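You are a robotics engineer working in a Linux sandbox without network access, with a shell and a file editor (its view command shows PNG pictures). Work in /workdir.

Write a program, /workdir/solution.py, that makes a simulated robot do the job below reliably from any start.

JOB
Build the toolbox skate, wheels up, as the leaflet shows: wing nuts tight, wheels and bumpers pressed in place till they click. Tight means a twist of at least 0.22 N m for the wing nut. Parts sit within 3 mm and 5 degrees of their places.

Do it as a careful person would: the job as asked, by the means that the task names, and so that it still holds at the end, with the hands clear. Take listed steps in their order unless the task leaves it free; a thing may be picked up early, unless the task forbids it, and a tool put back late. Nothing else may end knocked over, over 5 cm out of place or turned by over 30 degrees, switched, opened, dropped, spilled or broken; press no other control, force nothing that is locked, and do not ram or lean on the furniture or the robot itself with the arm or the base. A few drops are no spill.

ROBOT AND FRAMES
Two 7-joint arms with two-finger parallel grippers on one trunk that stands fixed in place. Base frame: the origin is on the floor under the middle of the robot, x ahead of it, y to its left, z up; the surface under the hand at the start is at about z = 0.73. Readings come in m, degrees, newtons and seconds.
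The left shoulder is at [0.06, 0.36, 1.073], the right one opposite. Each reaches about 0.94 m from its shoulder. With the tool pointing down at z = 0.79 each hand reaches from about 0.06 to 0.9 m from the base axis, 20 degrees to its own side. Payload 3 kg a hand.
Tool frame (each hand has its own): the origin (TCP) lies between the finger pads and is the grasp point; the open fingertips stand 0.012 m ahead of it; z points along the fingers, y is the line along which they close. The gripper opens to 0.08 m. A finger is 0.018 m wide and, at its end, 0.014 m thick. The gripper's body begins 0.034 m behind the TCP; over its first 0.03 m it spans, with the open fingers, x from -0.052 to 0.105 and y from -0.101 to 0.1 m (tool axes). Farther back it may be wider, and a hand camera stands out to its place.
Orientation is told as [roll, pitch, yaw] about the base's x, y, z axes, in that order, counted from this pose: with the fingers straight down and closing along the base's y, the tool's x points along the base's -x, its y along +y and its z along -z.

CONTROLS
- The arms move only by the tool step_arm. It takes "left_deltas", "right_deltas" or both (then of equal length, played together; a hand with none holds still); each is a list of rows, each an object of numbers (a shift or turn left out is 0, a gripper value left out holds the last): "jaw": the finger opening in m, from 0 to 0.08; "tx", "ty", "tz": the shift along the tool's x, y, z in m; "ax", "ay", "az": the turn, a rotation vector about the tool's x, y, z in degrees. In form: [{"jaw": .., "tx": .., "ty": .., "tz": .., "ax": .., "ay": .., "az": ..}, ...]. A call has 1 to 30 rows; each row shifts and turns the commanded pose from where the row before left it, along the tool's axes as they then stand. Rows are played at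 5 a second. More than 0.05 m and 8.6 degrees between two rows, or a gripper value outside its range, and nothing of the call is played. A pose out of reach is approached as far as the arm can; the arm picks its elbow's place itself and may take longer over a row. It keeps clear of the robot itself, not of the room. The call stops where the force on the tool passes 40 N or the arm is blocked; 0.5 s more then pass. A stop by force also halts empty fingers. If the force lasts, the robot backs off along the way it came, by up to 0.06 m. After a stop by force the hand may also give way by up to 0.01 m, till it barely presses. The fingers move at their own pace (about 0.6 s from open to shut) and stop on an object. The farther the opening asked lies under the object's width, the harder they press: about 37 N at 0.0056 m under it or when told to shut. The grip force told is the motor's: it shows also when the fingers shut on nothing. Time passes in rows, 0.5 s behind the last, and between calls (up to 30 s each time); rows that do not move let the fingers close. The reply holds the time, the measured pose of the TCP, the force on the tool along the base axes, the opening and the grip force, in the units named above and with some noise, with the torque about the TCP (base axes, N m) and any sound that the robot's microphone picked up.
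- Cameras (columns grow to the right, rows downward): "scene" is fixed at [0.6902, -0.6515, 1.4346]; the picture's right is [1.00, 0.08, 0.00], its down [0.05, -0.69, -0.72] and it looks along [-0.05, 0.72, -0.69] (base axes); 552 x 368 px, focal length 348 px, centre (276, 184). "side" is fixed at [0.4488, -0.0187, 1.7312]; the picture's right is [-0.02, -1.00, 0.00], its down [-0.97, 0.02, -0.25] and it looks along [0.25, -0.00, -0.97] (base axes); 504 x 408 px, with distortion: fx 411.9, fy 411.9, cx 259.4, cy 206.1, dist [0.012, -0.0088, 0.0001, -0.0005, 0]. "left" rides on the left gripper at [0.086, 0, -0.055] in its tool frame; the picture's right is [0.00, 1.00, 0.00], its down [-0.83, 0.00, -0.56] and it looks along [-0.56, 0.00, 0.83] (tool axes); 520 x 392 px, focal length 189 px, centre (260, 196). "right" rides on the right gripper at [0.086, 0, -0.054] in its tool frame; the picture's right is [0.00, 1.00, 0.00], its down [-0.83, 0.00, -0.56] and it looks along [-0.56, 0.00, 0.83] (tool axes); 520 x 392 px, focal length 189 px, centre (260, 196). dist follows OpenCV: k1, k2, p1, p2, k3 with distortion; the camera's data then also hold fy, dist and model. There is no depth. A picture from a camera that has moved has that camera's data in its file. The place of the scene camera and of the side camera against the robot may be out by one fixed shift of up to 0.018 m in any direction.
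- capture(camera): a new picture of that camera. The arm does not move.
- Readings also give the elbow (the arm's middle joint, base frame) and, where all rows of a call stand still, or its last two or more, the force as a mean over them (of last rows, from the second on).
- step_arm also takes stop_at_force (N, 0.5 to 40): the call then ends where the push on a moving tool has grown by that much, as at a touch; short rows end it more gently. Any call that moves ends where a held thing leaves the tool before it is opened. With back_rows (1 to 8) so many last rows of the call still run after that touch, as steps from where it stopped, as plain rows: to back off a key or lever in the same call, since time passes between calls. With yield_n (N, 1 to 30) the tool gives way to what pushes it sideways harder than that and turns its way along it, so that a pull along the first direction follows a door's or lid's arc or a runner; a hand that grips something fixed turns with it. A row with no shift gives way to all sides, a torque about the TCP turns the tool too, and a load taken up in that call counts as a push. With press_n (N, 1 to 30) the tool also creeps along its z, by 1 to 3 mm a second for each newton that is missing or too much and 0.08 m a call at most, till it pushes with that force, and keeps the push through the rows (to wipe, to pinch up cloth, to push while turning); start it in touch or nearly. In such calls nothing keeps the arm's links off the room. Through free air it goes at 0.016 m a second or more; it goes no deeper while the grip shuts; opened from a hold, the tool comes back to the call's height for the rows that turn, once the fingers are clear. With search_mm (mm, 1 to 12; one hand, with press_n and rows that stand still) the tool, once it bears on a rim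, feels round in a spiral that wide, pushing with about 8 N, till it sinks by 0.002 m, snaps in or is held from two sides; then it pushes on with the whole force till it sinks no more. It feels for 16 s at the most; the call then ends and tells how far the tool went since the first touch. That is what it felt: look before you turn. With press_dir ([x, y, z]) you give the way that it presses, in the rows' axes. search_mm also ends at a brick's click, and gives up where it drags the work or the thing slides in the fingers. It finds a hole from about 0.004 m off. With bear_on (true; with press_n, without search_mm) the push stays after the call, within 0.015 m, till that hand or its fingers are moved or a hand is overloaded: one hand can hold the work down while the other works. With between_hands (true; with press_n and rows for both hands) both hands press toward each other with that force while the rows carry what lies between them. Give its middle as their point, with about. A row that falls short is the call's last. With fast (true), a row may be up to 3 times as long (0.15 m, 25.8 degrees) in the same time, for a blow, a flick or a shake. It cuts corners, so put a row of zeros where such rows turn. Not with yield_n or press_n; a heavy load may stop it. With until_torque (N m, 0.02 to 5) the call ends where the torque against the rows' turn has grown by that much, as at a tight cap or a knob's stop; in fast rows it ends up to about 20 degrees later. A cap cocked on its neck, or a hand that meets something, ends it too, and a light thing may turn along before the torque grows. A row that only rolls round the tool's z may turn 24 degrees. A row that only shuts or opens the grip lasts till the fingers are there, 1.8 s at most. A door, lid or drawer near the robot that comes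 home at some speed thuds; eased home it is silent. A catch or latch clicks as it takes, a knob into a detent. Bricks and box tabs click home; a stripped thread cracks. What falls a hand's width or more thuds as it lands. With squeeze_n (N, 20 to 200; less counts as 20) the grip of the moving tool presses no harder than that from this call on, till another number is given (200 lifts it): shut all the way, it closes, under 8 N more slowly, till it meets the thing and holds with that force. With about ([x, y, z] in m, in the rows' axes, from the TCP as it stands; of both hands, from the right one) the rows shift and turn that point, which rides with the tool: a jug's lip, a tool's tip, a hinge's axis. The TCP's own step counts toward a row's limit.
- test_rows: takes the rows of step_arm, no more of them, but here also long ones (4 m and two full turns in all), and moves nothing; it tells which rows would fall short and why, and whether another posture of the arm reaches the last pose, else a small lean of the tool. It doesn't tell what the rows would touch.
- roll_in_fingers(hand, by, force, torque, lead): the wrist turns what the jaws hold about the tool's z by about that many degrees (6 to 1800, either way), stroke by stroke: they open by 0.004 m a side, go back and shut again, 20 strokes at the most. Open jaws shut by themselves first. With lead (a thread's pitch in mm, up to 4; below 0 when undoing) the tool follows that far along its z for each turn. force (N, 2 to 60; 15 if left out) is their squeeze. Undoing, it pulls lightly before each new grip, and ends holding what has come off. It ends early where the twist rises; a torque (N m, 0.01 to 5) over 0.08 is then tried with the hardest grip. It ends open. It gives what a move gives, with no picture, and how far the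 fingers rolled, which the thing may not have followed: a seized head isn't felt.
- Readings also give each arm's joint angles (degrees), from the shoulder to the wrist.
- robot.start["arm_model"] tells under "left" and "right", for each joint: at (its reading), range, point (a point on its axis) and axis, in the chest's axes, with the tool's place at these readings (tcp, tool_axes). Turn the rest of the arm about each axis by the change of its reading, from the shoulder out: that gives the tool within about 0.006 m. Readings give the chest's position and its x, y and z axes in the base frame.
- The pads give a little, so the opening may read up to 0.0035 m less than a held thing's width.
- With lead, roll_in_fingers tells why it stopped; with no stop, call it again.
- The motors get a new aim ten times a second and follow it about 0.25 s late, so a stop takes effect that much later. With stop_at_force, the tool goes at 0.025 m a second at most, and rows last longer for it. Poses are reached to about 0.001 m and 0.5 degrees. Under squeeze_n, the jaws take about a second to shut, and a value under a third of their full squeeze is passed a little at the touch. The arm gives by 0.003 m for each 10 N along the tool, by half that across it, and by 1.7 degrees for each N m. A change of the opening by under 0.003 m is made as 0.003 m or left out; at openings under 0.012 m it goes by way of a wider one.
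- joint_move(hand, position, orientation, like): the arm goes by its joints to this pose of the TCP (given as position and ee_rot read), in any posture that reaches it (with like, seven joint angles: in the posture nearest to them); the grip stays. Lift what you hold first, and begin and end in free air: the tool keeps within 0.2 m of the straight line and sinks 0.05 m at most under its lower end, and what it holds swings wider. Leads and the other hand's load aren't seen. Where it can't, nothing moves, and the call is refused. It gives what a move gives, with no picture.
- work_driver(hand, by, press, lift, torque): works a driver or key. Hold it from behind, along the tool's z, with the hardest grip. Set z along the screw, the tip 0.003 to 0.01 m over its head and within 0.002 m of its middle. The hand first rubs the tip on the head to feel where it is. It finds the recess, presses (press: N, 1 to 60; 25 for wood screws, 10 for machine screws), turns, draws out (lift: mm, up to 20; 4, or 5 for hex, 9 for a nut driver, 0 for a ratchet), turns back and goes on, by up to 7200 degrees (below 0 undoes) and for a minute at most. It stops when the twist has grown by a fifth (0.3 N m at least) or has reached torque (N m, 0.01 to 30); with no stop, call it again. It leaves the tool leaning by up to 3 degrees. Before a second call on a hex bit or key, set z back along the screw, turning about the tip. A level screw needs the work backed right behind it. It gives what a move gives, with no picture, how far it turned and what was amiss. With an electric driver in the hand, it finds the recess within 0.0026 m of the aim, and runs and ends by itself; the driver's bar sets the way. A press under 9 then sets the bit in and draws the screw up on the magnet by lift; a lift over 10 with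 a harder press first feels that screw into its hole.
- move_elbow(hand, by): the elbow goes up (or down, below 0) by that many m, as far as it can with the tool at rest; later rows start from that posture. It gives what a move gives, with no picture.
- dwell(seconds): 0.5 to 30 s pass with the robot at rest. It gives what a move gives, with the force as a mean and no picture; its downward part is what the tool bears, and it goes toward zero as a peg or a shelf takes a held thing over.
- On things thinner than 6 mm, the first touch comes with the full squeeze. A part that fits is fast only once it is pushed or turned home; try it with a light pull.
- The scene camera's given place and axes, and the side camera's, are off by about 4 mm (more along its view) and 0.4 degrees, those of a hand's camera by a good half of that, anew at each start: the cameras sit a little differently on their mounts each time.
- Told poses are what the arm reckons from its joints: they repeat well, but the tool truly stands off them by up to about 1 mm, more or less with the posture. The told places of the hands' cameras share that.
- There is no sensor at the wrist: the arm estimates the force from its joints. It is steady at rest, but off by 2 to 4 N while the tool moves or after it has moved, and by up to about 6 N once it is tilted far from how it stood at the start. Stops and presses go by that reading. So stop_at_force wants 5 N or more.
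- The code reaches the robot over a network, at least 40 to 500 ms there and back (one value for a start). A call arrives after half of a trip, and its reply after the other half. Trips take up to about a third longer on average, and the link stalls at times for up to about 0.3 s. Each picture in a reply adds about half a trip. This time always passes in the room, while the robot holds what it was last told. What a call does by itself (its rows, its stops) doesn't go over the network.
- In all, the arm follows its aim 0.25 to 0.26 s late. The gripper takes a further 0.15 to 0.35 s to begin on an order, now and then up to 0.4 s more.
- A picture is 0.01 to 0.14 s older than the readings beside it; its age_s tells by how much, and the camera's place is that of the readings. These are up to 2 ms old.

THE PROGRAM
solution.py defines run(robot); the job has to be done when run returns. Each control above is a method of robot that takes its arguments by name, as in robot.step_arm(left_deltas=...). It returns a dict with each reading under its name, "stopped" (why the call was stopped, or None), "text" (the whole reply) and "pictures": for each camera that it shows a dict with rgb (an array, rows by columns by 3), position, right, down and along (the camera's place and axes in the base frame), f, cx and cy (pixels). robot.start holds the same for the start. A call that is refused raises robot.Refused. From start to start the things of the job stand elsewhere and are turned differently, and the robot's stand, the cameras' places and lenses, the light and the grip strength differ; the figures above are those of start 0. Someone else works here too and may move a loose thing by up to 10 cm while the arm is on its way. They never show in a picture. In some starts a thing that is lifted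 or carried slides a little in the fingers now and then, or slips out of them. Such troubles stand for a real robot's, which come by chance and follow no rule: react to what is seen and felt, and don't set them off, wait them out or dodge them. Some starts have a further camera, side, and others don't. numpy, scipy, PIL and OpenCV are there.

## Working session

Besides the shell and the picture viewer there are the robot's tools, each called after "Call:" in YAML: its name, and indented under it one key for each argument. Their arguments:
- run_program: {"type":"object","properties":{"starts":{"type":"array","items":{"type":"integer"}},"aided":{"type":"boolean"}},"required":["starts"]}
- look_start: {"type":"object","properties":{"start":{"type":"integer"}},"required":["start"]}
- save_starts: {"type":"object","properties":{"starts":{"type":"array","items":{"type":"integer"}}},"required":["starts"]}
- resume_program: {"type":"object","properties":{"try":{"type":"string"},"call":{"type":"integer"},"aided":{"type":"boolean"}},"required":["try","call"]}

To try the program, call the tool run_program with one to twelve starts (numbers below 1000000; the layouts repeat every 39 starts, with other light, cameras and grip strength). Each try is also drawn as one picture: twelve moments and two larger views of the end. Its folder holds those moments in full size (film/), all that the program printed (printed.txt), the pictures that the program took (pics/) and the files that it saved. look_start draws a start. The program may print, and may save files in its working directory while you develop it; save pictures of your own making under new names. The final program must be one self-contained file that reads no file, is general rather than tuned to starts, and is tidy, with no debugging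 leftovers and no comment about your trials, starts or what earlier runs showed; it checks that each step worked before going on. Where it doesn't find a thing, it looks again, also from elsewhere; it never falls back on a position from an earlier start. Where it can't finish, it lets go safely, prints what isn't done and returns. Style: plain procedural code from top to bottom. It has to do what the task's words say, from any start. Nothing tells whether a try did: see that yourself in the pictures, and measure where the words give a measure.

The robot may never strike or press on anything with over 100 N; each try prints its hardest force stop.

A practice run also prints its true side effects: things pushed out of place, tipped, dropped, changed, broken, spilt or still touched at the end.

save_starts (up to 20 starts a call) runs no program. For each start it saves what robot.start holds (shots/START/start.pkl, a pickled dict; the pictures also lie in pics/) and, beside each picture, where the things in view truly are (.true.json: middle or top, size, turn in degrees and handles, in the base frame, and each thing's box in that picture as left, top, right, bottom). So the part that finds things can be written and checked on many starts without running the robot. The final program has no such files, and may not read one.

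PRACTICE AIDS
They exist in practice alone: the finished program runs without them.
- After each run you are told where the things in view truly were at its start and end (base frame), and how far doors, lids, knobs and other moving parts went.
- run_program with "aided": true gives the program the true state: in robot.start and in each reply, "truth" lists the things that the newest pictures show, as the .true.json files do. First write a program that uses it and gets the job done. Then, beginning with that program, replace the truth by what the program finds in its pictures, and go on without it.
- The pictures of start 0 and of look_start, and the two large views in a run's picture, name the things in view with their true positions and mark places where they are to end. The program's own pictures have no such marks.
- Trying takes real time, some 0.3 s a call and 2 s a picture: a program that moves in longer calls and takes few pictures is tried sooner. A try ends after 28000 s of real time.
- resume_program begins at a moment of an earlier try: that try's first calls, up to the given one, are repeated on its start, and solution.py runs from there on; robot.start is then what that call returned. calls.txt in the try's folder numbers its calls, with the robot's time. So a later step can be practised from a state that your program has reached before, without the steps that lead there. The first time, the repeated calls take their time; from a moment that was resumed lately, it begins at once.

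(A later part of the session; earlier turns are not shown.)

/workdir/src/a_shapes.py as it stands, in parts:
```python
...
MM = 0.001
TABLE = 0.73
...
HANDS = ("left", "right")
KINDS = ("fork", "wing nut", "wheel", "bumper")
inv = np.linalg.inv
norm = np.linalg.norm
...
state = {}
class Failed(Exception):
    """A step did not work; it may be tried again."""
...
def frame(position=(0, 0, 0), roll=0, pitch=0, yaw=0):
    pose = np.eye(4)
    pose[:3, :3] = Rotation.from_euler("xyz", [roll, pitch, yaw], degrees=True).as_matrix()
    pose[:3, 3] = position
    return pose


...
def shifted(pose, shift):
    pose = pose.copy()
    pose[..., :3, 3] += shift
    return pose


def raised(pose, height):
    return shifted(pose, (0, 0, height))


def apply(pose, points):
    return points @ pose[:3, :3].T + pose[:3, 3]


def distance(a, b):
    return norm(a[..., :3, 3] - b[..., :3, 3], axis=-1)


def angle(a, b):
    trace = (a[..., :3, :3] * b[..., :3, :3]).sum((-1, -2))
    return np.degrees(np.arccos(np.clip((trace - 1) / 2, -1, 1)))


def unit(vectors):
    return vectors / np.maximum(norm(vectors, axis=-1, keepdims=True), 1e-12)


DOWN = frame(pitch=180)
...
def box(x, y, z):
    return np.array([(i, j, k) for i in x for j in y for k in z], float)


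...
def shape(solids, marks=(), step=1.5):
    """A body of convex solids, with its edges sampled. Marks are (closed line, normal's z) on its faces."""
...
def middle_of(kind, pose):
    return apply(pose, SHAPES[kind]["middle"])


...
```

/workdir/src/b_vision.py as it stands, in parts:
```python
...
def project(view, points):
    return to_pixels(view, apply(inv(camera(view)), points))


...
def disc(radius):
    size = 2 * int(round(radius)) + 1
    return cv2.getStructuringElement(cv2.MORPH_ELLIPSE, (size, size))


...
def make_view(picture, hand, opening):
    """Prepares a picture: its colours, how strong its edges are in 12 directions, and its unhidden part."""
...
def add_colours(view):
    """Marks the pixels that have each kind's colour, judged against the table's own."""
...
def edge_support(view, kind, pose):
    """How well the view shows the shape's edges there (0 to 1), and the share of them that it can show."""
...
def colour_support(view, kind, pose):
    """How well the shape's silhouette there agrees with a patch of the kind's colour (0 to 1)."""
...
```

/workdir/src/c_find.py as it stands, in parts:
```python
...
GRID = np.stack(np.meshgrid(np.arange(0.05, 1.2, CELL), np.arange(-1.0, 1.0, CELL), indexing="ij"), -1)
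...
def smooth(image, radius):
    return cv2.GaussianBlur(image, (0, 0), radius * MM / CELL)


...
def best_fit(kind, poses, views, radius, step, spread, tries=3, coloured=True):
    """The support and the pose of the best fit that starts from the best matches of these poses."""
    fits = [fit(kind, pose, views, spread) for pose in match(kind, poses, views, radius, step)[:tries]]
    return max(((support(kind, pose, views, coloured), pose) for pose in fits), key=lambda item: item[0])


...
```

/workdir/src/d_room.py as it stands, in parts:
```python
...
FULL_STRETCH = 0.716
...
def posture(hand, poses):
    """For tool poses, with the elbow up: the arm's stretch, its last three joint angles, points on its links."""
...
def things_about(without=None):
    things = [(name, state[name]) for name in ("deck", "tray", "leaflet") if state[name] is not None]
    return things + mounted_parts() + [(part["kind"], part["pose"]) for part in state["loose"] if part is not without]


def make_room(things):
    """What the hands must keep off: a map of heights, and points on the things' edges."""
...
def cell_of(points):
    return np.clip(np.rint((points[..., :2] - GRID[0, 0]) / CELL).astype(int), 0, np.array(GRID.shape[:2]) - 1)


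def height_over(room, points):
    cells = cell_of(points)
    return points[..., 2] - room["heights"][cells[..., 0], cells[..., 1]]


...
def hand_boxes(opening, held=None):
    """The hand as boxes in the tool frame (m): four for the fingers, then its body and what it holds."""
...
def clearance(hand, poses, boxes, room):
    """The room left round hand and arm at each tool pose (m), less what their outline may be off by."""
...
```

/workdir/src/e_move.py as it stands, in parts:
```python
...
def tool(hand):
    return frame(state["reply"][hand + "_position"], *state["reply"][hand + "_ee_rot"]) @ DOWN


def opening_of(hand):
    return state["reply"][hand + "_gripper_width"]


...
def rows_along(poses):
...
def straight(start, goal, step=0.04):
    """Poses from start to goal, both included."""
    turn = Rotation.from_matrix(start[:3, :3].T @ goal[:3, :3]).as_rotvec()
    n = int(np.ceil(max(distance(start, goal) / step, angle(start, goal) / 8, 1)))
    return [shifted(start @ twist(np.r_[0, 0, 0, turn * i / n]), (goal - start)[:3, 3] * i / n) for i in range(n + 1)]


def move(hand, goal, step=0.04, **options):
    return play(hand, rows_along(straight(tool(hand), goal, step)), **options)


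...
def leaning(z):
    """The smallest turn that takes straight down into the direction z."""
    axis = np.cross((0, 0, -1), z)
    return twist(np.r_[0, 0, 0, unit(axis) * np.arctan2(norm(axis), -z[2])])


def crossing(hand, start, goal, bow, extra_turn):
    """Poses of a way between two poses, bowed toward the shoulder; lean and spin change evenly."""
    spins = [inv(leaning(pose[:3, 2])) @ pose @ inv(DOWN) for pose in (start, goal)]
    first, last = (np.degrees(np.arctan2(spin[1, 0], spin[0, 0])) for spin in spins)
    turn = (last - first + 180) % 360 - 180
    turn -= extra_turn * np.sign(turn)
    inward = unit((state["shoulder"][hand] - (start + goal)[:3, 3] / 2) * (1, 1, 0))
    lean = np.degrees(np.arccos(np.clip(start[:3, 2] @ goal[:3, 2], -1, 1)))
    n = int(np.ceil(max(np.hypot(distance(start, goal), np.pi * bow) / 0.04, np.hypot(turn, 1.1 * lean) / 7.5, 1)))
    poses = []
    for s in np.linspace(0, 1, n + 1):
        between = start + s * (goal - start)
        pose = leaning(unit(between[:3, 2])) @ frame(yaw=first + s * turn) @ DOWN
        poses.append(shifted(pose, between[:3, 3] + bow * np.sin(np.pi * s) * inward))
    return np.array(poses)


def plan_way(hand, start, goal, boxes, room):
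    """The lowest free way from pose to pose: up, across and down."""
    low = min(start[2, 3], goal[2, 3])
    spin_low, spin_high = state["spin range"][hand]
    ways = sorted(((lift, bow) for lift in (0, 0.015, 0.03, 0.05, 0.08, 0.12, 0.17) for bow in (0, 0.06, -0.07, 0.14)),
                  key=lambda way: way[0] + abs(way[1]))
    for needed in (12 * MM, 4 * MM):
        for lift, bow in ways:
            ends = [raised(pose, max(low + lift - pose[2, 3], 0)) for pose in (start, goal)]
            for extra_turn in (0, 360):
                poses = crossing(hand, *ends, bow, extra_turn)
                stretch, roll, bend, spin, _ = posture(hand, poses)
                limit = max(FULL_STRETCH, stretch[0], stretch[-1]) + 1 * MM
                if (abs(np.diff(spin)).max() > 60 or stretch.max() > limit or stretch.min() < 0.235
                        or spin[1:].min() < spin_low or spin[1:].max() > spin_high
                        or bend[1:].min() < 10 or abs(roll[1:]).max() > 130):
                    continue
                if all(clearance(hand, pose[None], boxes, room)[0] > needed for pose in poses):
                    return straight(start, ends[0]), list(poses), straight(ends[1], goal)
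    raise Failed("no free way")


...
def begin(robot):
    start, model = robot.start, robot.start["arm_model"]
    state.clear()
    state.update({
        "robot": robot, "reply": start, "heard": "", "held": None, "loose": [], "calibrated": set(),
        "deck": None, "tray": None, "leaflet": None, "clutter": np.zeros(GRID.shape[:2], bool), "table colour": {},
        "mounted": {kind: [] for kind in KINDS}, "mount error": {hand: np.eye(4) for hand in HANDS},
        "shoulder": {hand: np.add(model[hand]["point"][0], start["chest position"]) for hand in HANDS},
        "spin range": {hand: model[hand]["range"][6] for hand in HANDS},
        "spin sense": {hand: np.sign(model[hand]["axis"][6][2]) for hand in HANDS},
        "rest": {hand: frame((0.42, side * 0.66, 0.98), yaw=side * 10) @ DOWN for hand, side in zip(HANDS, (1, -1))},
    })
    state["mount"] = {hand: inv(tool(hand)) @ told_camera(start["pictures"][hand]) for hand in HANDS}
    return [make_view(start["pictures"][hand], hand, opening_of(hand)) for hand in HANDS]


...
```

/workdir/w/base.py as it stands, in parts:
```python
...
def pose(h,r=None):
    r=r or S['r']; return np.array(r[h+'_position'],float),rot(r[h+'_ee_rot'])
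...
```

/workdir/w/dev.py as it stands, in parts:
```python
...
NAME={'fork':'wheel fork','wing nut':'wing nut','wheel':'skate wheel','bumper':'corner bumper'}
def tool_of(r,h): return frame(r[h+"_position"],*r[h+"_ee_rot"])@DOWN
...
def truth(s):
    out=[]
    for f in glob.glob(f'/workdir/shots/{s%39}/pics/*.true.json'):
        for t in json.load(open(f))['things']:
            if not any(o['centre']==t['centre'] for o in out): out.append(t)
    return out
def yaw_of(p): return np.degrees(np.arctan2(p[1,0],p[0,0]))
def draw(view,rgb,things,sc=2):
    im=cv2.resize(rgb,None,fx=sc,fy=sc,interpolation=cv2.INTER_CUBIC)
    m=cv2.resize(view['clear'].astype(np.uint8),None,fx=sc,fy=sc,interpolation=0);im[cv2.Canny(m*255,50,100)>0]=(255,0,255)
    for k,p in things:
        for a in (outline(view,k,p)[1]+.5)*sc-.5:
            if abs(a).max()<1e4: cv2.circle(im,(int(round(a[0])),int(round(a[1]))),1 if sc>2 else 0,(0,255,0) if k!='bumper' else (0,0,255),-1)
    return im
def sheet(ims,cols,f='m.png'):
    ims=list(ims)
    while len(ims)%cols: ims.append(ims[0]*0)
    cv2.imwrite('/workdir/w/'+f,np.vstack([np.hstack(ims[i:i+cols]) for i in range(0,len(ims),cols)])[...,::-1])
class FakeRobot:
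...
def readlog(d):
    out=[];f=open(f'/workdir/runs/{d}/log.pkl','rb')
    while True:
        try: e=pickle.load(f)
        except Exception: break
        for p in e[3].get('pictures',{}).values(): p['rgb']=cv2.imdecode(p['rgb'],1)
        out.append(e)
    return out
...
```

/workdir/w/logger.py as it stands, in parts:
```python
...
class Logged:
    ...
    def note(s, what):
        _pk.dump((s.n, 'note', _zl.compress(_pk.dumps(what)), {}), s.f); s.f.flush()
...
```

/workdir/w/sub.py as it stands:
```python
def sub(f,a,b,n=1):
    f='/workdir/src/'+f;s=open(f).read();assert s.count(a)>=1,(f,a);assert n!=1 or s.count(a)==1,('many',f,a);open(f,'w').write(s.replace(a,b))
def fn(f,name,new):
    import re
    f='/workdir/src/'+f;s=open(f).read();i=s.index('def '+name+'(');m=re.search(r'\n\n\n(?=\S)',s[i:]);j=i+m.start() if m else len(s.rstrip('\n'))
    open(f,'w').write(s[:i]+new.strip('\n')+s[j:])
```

```bash
cd /workdir/w; cat > jt.py <<'E'
exec(open('dev.py').read())
L=readlog('010_start0');begin(FakeRobot(L[0][3]))
m=L[0][3]['arm_model']
for h in HANDS: print(h,np.round(m[h]['axis'],2).tolist())
k=0
for n,name,kk,r in L[1:]:
    if name in('note','capture') or n>440: continue
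    h='left' if 'left_deltas' in kk else 'right'
    p=tool_of(r,h)
    if len(kk.get(h+'_deltas'))>10:
        s,roll,bend,spin,l=posture(h,p[None]);w=l[0,1]-state['shoulder'][h]
        k+=1
        if k%4==0: print(n,h[0],np.round(r[h+'_joint angles']).astype(int),'az %.0f st %.3f roll %.0f bend %.0f spin %.0f'%(np.degrees(np.arctan2(w[1],w[0])),s[0],roll[0],bend[0],spin[0]),r[h+'_elbow'])
sh=np.array([[.06,.36],[.06,-.36]])
for kind in KINDS:
    d=[min(norm(sh-t['centre'][:2],axis=1)) for s in range(39) for t in truth(s) if t['name']==NAME[kind]]
    print(kind,len(d),np.percentile(d,[0,5,50,90,95,100]))
print(truth(0)[0])
E
python3 jt.py
```

```text
left [[0.0, 0.0, -1.0], [0.14, 0.99, 0.0], [-0.0, 0.0, -1.0], [0.23, 0.97, -0.0], [-0.81, 0.19, 0.55], [0.23, 0.97, 0.0], [-0.0, -0.0, 1.0]]
right [[0.0, 0.0, 1.0], [-0.19, 0.98, 0.0], [-0.21, -0.04, 0.98], [-0.3, 0.95, -0.03], [0.76, 0.23, -0.61], [-0.29, 0.96, 0.0], [0.0, 0.0, -1.0]]
10 r [-56  -6  16 141   3  46 -32] az -40 st 0.397 roll 0 bend 46 spin -30 [0.103, -0.383, 1.3961]
19 l [ -4  57   6  71  -6  53 -72] az -0 st 0.667 roll 0 bend 53 spin -75 [0.3689, 0.3711, 1.177]
31 r [-70  -7  30 140   5  46 -34] az -40 st 0.398 roll 0 bend 46 spin -30 [0.1101, -0.376, 1.3948]
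44 l [ -6  -7 -34 140  -5  46 -26] az 40 st 0.397 roll -1 bend 45 spin -31 [0.0839, 0.409, 1.3949]
59 l [  6  62 -14  63  21  42 -20] az 3 st 0.683 roll -4 bend 40 spin -12 [0.3772, 0.348, 1.1519]
70 r [-142   26  104  139  -33   52   -6] az -40 st 0.396 roll 0 bend 45 spin -30 [0.013, -0.498, 1.3649]
83 l [  6  -9 -46 141  -9  46 -23] az 40 st 0.396 roll -0 bend 46 spin -30 [0.0719, 0.4189, 1.394]
95 l [  9  59 -19  69  30  41 -33] az 4 st 0.669 roll -7 bend 38 spin -22 [0.3721, 0.3381, 1.168]
107 l [ 11  61 -21  71  34  38 -30] az 4 st 0.664 roll -7 bend 34 spin -17 [0.374, 0.3301, 1.1581]
120 r [-122  -23  138  109   21   73    6] az 19 st 0.540 roll 6 bend 70 spin 16 [0.2022, -0.239, 1.341]
139 r [-118  -27   77  139   33   52  -55] az -40 st 0.398 roll -0 bend 45 spin -30 [0.1898, -0.287, 1.363]
154 r [-118  -60  134   89   51   54  -92] az 25 st 0.607 roll 0 bend 41 spin -66 [0.2569, -0.122, 1.1789]
183 l [  5  31  -2 120   2  30 -62] az -3 st 0.498 roll -0 bend 30 spin -61 [0.2911, 0.3411, 1.303]
200 r [-98 -47 104 107  46  86 -11] az 19 st 0.540 roll 6 bend 70 spin 16 [0.175, -0.1291, 1.273]
218 l [ 40  51  -1  89   1  40 -52] az -39 st 0.617 roll 0 bend 40 spin -51 [0.2901, 0.1719, 1.2078]
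231 r [-97 -52 100 106  50  90 -14] az 19 st 0.540 roll 6 bend 70 spin 16 [0.172, -0.113, 1.255]
243 l [  4  -8 -43 140  -8  46 -24] az 40 st 0.398 roll -0 bend 46 spin -30 [0.0769, 0.4159, 1.3938]
252 l [ 33  15 -23 114  10  70   6] az -12 st 0.520 roll -4 bend 69 spin 10 [0.2081, 0.301, 1.358]
262 l [ 41  46  -3  90   4  44 -53] az -38 st 0.614 roll 0 bend 44 spin -51 [0.2799, 0.177, 1.2311]
274 r [-128  -60   80  135   62   75  -73] az -40 st 0.397 roll 0 bend 46 spin -30 [0.2879, -0.203, 1.2461]
283 r [-96 -68  91 104  62 101 -19] az 19 st 0.542 roll 6 bend 70 spin 16 [0.1741, -0.0777, 1.1921]
295 l [ 11 -10 -50 140 -10  46 -22] az 40 st 0.396 roll -0 bend 45 spin -30 [0.0703, 0.423, 1.3931]
304 l [ 38  16 -28 115  11  70   5] az -12 st 0.518 roll -4 bend 69 spin 10 [0.2059, 0.294, 1.358]
314 l [ 45  46  -8  90   9  44 -57] az -38 st 0.612 roll -0 bend 44 spin -52 [0.2691, 0.1671, 1.2331]
326 r [-132  -74   78  134   70   87  -77] az -40 st 0.396 roll 0 bend 45 spin -30 [0.319, -0.1908, 1.1779]
335 r [-96 -79  84 104  71 110 -23] az 20 st 0.539 roll 6 bend 70 spin 16 [0.1749, -0.0621, 1.1439]
347 l [ 19 -12 -58 140 -14  47 -19] az 40 st 0.396 roll -0 bend 46 spin -29 [0.059, 0.435, 1.391]
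356 l [ 47  18 -37 114  14  71   2] az -12 st 0.521 roll -4 bend 69 spin 10 [0.205, 0.2791, 1.3541]
366 l [ 50  48 -14  90  15  45 -60] az -38 st 0.613 roll -0 bend 44 spin -52 [0.2601, 0.153, 1.228]
378 r [-132  -74   78  134   71   88  -78] az -40 st 0.398 roll 1 bend 45 spin -31 [0.322, -0.1939, 1.1751]
387 r [-96 -79  84 104  71 110 -23] az 19 st 0.540 roll 6 bend 70 spin 16 [0.1759, -0.0621, 1.1408]
404 r [-129  -60   80  134   61   76  -73] az -40 st 0.401 roll 0 bend 46 spin -30 [0.2911, -0.205, 1.244]
418 r [-96 -68  90 104  63 101 -19] az 19 st 0.540 roll 6 bend 70 spin 16 [0.172, -0.0768, 1.1921]
440 l [  -3   54   30   92  -36   44 -141] az -23 st 0.600 roll -0 bend 38 spin -161 [0.359, 0.3349, 1.2021]
fork 156 [0.3759 0.4059 0.585  0.7708 0.8079 0.8885]
wing nut 156 [0.292  0.3897 0.5782 0.7754 0.8129 0.8646]
wheel 156 [0.3994 0.4681 0.7274 0.8036 0.8245 0.8698]
bumper 156 [0.3207 0.3898 0.5936 0.7921 0.8073 0.867 ]
{'name': 'wheel fork', 'centre': [0.817, 0.33, 0.751], 'size': [0.036, 0.092, 0.043], 'yaw': 14.0, 'tilt': 0, 'foot_top_z': [0.73, 0.773], 'box': [100, 156, 141, 178]}
```

```bash
cd /workdir/w; cat > e1.py <<'E'
from sub import *
fn('e_move.py','play','''
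def command(name, **arguments):
    """Gives the robot an order that moves it; tells why that was stopped, if it was."""
    try:
        state["reply"] = getattr(state["robot"], name)(**arguments)
    except state["robot"].Refused as refusal:
        raise Failed(f"refused: {refusal}") from None
    state["heard"] += str(state["reply"].get("heard") or "")
    return state["reply"]["stopped"]


def play(hand, rows, **options):
    for first in range(0, len(rows), 30):
        stopped = command("step_arm", **{hand + "_deltas": rows[first:first + 30]}, **options)
        if stopped:
            return stopped
    return None
''')
fn('e_move.py','settle','''
def settle(hand, goal, within):
    """Brings the tool to a near pose in free air. Small corrections are made short, as the joints stick and slip."""
    for _ in range(3):
        off = (goal - tool(hand))[:3, 3]
        if norm(off * (1, 1, 0.5)) < within and angle(tool(hand), goal) < 0.8:
            break
        if move(hand, shifted(goal, -unit(off) * 0.3 * norm(off) * (norm(off) < 2 * MM)), 0.02):
            raise Failed("the arm was stopped")
    if distance(tool(hand), goal) > 3 * MM or angle(tool(hand), goal) > 2:
        raise Failed("the arm fell short")
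''')
fn('e_move.py','crossing','''
def crossing(start, goal, via, extra_turn, step):
    """Poses of a way between two poses over a via point; lean, spin and height change evenly."""
    spins = [inv(leaning(pose[:3, 2])) @ pose @ inv(DOWN) for pose in (start, goal)]
    first, last = (yaw_of(spin) for spin in spins)
    turn = (last - first + 180) % 360 - 180
    turn -= extra_turn * np.sign(turn)
    corners = np.array([start[:2, 3], via, goal[:2, 3]])
    marks = np.cumsum(np.r_[0, norm(np.diff(corners, axis=0), axis=1) + 1e-9])
    lean = np.degrees(np.arccos(np.clip(start[:3, 2] @ goal[:3, 2], -1, 1)))
    n = int(np.ceil(max(marks[-1] / step, abs(goal - start)[2, 3] / 0.025, np.hypot(turn, 1.1 * lean) / 7.5, 1)))
    poses = []
    for s in np.linspace(0, 1, n + 1):
        between = start + s * (goal - start)
        x, y = (np.interp(s * marks[-1], marks, values) for values in corners.T)
        poses.append(shifted(leaning(unit(between[:3, 2])) @ frame(yaw=first + s * turn) @ DOWN, (x, y, between[2, 3])))
    return np.array(poses)


def via_points(hand, start, goal, room, laden):
    """Points to pass over, the best first. A laden hand keeps to the bare table, where a fall does no harm."""
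    a, b = start[:2, 3], goal[:2, 3]
    inward = unit(state["shoulder"][hand][:2] - (a + b) / 2)
    points = (a + b) / 2 + np.outer((0, 0.06, -0.07, 0.14), inward)
    if not laden:
        return points
    ticks = np.arange(-0.28, 0.281, 0.04)
    grid = (a + b) / 2 + box(ticks, ticks, [0])[:, :2]
    harm = 1 + smooth(np.clip(room["heights"] - TABLE, 0, 0.03) / (3 * MM) + np.float32(20) * ~state["table"], 14)
    costs = 0
    for end in (a, b):
        cells = cell_of(end + (grid - end) * np.linspace(0.02, 0.98, 25)[:, None, None])
        costs = costs + harm[cells[..., 0], cells[..., 1]].mean(0) * norm(grid - end, axis=1)
    return np.vstack([grid[np.argsort(costs)[:12:2]], points])


def over_things(poses, boxes, tops, gap):
    """The poses, raised where the hand needs it to pass over things, with gentle slopes."""
    points = np.vstack([box(*(np.linspace(a, b, 2 + int((b - a) / 0.016)) for a, b in sides)) for sides in boxes])
    needed = np.array([pose[2, 3] + gap - height_over(tops, apply(pose, points)).min() for pose in poses])
    apart = abs(np.arange(len(poses)) - np.arange(len(poses))[:, None])
    heights = np.maximum(needed - 0.02 * np.maximum(apart - 1, 0), poses[:, 2, 3] - 0.025 * apart).max(1)
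    return shifted(poses, np.outer(heights - poses[:, 2, 3], (0, 0, 1)))
''')
fn('e_move.py','plan_way','''
def plan_way(hand, start, goal, boxes, room, laden):
    """A free way from pose to pose: up, across and down. Parts are carried low and slowly."""
    spin_low, spin_high = state["spin range"][hand]
    tops = dict(heights=cv2.dilate(room["heights"], disc(4)))
    vias = via_points(hand, start, goal, room, laden)
    for gap in (0.011 if laden else 0.016, 0.04, 0.08, 0.13):
        for via in vias:
            for extra_turn in (0, 360):
                poses = crossing(start, goal, via, extra_turn, 0.02 if laden else 0.04)
                if laden:
                    poses[1:-1, 2, 3] = min(start[2, 3], goal[2, 3])
                poses = over_things(poses, boxes, tops, gap)
                stretch, roll, bend, spin, _ = posture(hand, poses)
                limit = max(FULL_STRETCH, stretch[0], stretch[-1]) + 1 * MM
                if (abs(np.diff(spin)).max() > 60 or stretch.max() > limit or stretch.min() < 0.235
                        or spin[1:].min() < spin_low or spin[1:].max() > spin_high
                        or bend[1:].min() < 10 or abs(roll[1:]).max() > 130):
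                    continue
                if all(clearance(hand, pose[None], boxes, room)[0] > 4 * MM for pose in poses):
                    return straight(start, poses[0], 0.02), list(poses), straight(poses[-1], goal, 0.02)
    raise Failed("no free way")
''')
fn('e_move.py','travel','''
def parked(hand):
    return distance(tool(hand), state["rest"][hand]) < 0.05


def travel(hand, goal, opening=None):
    """Takes the hand, and what it holds, to a pose in free air. The other hand makes room first."""
    if goal is not state["rest"][hand]:
        park(HANDS[hand == "left"])
    held = state["held"] if state["held"] and state["held"]["hand"] == hand else None
    boxes = hand_boxes(max(opening_of(hand), opening or 0), held)
    rows = []
    for leg in plan_way(hand, tool(hand), goal, boxes, make_room(things_about()), held is not None):
        if distance(leg[0], leg[-1]) > 0.1 * MM or len(leg) > 2 or angle(leg[0], leg[-1]) > 0.1:
            rows += rows_along(leg) + [{}]
    if opening is not None:
        rows += [{}] * max(5 - len(rows), 0)
        rows[min(2, len(rows) - 5)]["jaw"] = float(opening)
    stopped = play(hand, rows)
    if stopped:
        raise Failed(stopped)
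    if goal is not state["rest"][hand] and abs(elbow_swing(hand)) > 25:
        note("elbow", elbow_swing(hand), state["reply"][hand + "_joint angles"])
        command("move_elbow", hand=hand, by=0.3)
        note("elbow", elbow_swing(hand), state["reply"][hand + "_joint angles"], (tool(hand) - goal)[:3, 3] / MM)
    if distance(tool(hand), goal) > 0.03 or angle(tool(hand), goal) > 8:
        raise Failed("the arm fell short")


def elbow_swing(hand):
    """How far the elbow has swung aside from its highest place (degrees)."""
    shoulder = state["shoulder"][hand]
    line = unit(posture(hand, tool(hand)[None])[4][0, 1] - shoulder)
    across, elbow = unit(np.cross((0, 0, 1), line)), state["reply"][hand + "_elbow"] - shoulder
    return np.degrees(np.arctan2(elbow @ across, elbow @ np.cross(line, across)))


def wound_up(hand, limit):
    """Whether the shoulder's joints have turned against each other, as they do over many moves."""
    return abs(state["reply"][hand + "_joint angles"][2]) > limit


def park(hand):
    """Takes an empty hand out of the way and unwinds its arm there."""
    rest = state["rest"][hand]
    if not parked(hand):
        try:
            travel(hand, rest)
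        except Failed:
            move(hand, raised(tool(hand), max(TABLE + 0.16 - tool(hand)[2, 3], 0)))
    if wound_up(hand, 25) or not parked(hand):
        note("unwind", state["reply"][hand + "_joint angles"])
        command("joint_move", hand=hand, position=rest[:3, 3].tolist(), orientation=[0, 0, float(yaw_of(rest @ DOWN))],
                like=[-40, 0, 0, 140, 0, 46, -30])
        note("unwound", state["reply"][hand + "_joint angles"])
    if not parked(hand):
        raise Failed(f"the {hand} arm is in the way")
''')
sub('a_shapes.py','''def unit(vectors):''','''def yaw_of(pose):
    return np.degrees(np.arctan2(pose[1, 0], pose[0, 0]))


def tilt_of(poses):
    """How far the z axis is from pointing up (degrees)."""
    return np.degrees(np.arccos(np.clip(poses[..., 2, 2], -1, 1)))


def unit(vectors):''')
sub('e_move.py','''"deck": None, "tray": None, "leaflet": None, "clutter": np.zeros(GRID.shape[:2], bool), "table colour": {},''',
'''"deck": None, "tray": None, "leaflet": None, "table colour": {}, "failures": [],
        "clutter": np.zeros(GRID.shape[:2], bool), "table": np.ones(GRID.shape[:2], bool),''')
E
PYTHONPATH=/workdir/w python3 e1.py; sed -i '/^def yaw_of/d' dev.py; grep -n "failures" ../src/*.py
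```

```text
../src/c_find.py:191:    state["loose"] += [dict(kind=kind, pose=pose, score=score, failures=0) for score, pose in found[:wanted]]
../src/e_move.py:239:        "deck": None, "tray": None, "leaflet": None, "table colour": {}, "failures": [],
../src/f_plan.py:157:            extra = (3 * part["failures"] + 20 * max(0.4 - part["score"], 0)
../src/f_plan.py:178:    far = [part for part in parts if part["failures"] == 0
../src/g_handle.py:321:    part["failures"] += 1
```

```bash
cd /workdir/w; cat >> dev.py <<'E'
import zlib
def load_state(L,n):
    e=[e for e in L if e[1]=='note' and e[0]<=n][-1];st=pickle.loads(zlib.decompress(e[2]))
    begin(FakeRobot(L[0][3]));state.update(st);state['reply']=[e for e in L if e[0]<=n and 'left_position' in e[3]][-1][3]
def view_at(L,n):
    e=[e for e in L if e[0]==n and e[1]=='capture'][0];h=e[2]['camera'];r=[x for x in L if x[0]<n and 'left_position' in x[3]][-1][3]
    v=make_view(e[3]['pictures'][h],h,r[h+'_gripper_width']);v['rgb']=e[3]['pictures'][h]['rgb']
    if h in state['table colour']: add_colours(v)
    return v
def crop(v,things,point,half=60,sc=3,colour=None):
    im=draw(v,v['rgb'],things,sc) if things is not None else cv2.resize(v['rgb'],None,fx=sc,fy=sc,interpolation=cv2.INTER_CUBIC)
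    if colour: im[cv2.Canny(cv2.resize(v['colour'][colour].astype(np.uint8)*255,None,fx=sc,fy=sc,interpolation=0),50,100)>0]=(255,0,0)
    c=np.clip(project(v,np.array(point)),0,(519,391)).astype(int)*sc;im=cv2.copyMakeBorder(im,*[half*sc]*4,0)
    return im[c[1]:c[1]+2*half*sc,c[0]:c[0]+2*half*sc]
E
cat > v1.py <<'E'
exec(open('dev.py').read())
L=readlog('010_start0');ims=[]
for n in (34,73,126,185,225,238):
    load_state(L,n);v=view_at(L,n)
    P=min([p['pose'] for p in state['loose'] if p['kind']=='fork'],key=lambda p:distance(p,v['tool']))
    s,P=best_fit('fork',[P],[v],8,1,(4,4,.3,.3,.3,6),1)
    print(n,s,edge_support(v,'fork',P),colour_support(v,'fork',P))
    ims.append(crop(v,[('fork',P)] if n>200 else None,middle_of('fork',P),100,2,'fork'))
sheet(ims,3)
E
python3 v1.py
```

```text
34 0.5570547454879525 (np.float64(0.757229286278221), np.float64(0.9999999999966394)) 0.5411790203727785
73 0.4581919452117511 (np.float64(0.7462684510340042), np.float64(0.9999999999968859)) 0.3769682180001162
126 0.8352405133021735 (np.float64(0.8352405133021734), np.float64(0.9999999999958716)) 1.0
185 0.7126074748867369 (np.float64(0.780622377284524), np.float64(0.9999999999958882)) 0.8333333333333334
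225 0.32729570998555174 (np.float64(0.4842135316170884), np.float64(0.999999999995891)) 0.45688487584650117
238 0.2904534214466134 (np.float64(0.46400645703857496), np.float64(0.999999999996325)) 0.39183655096913333
```

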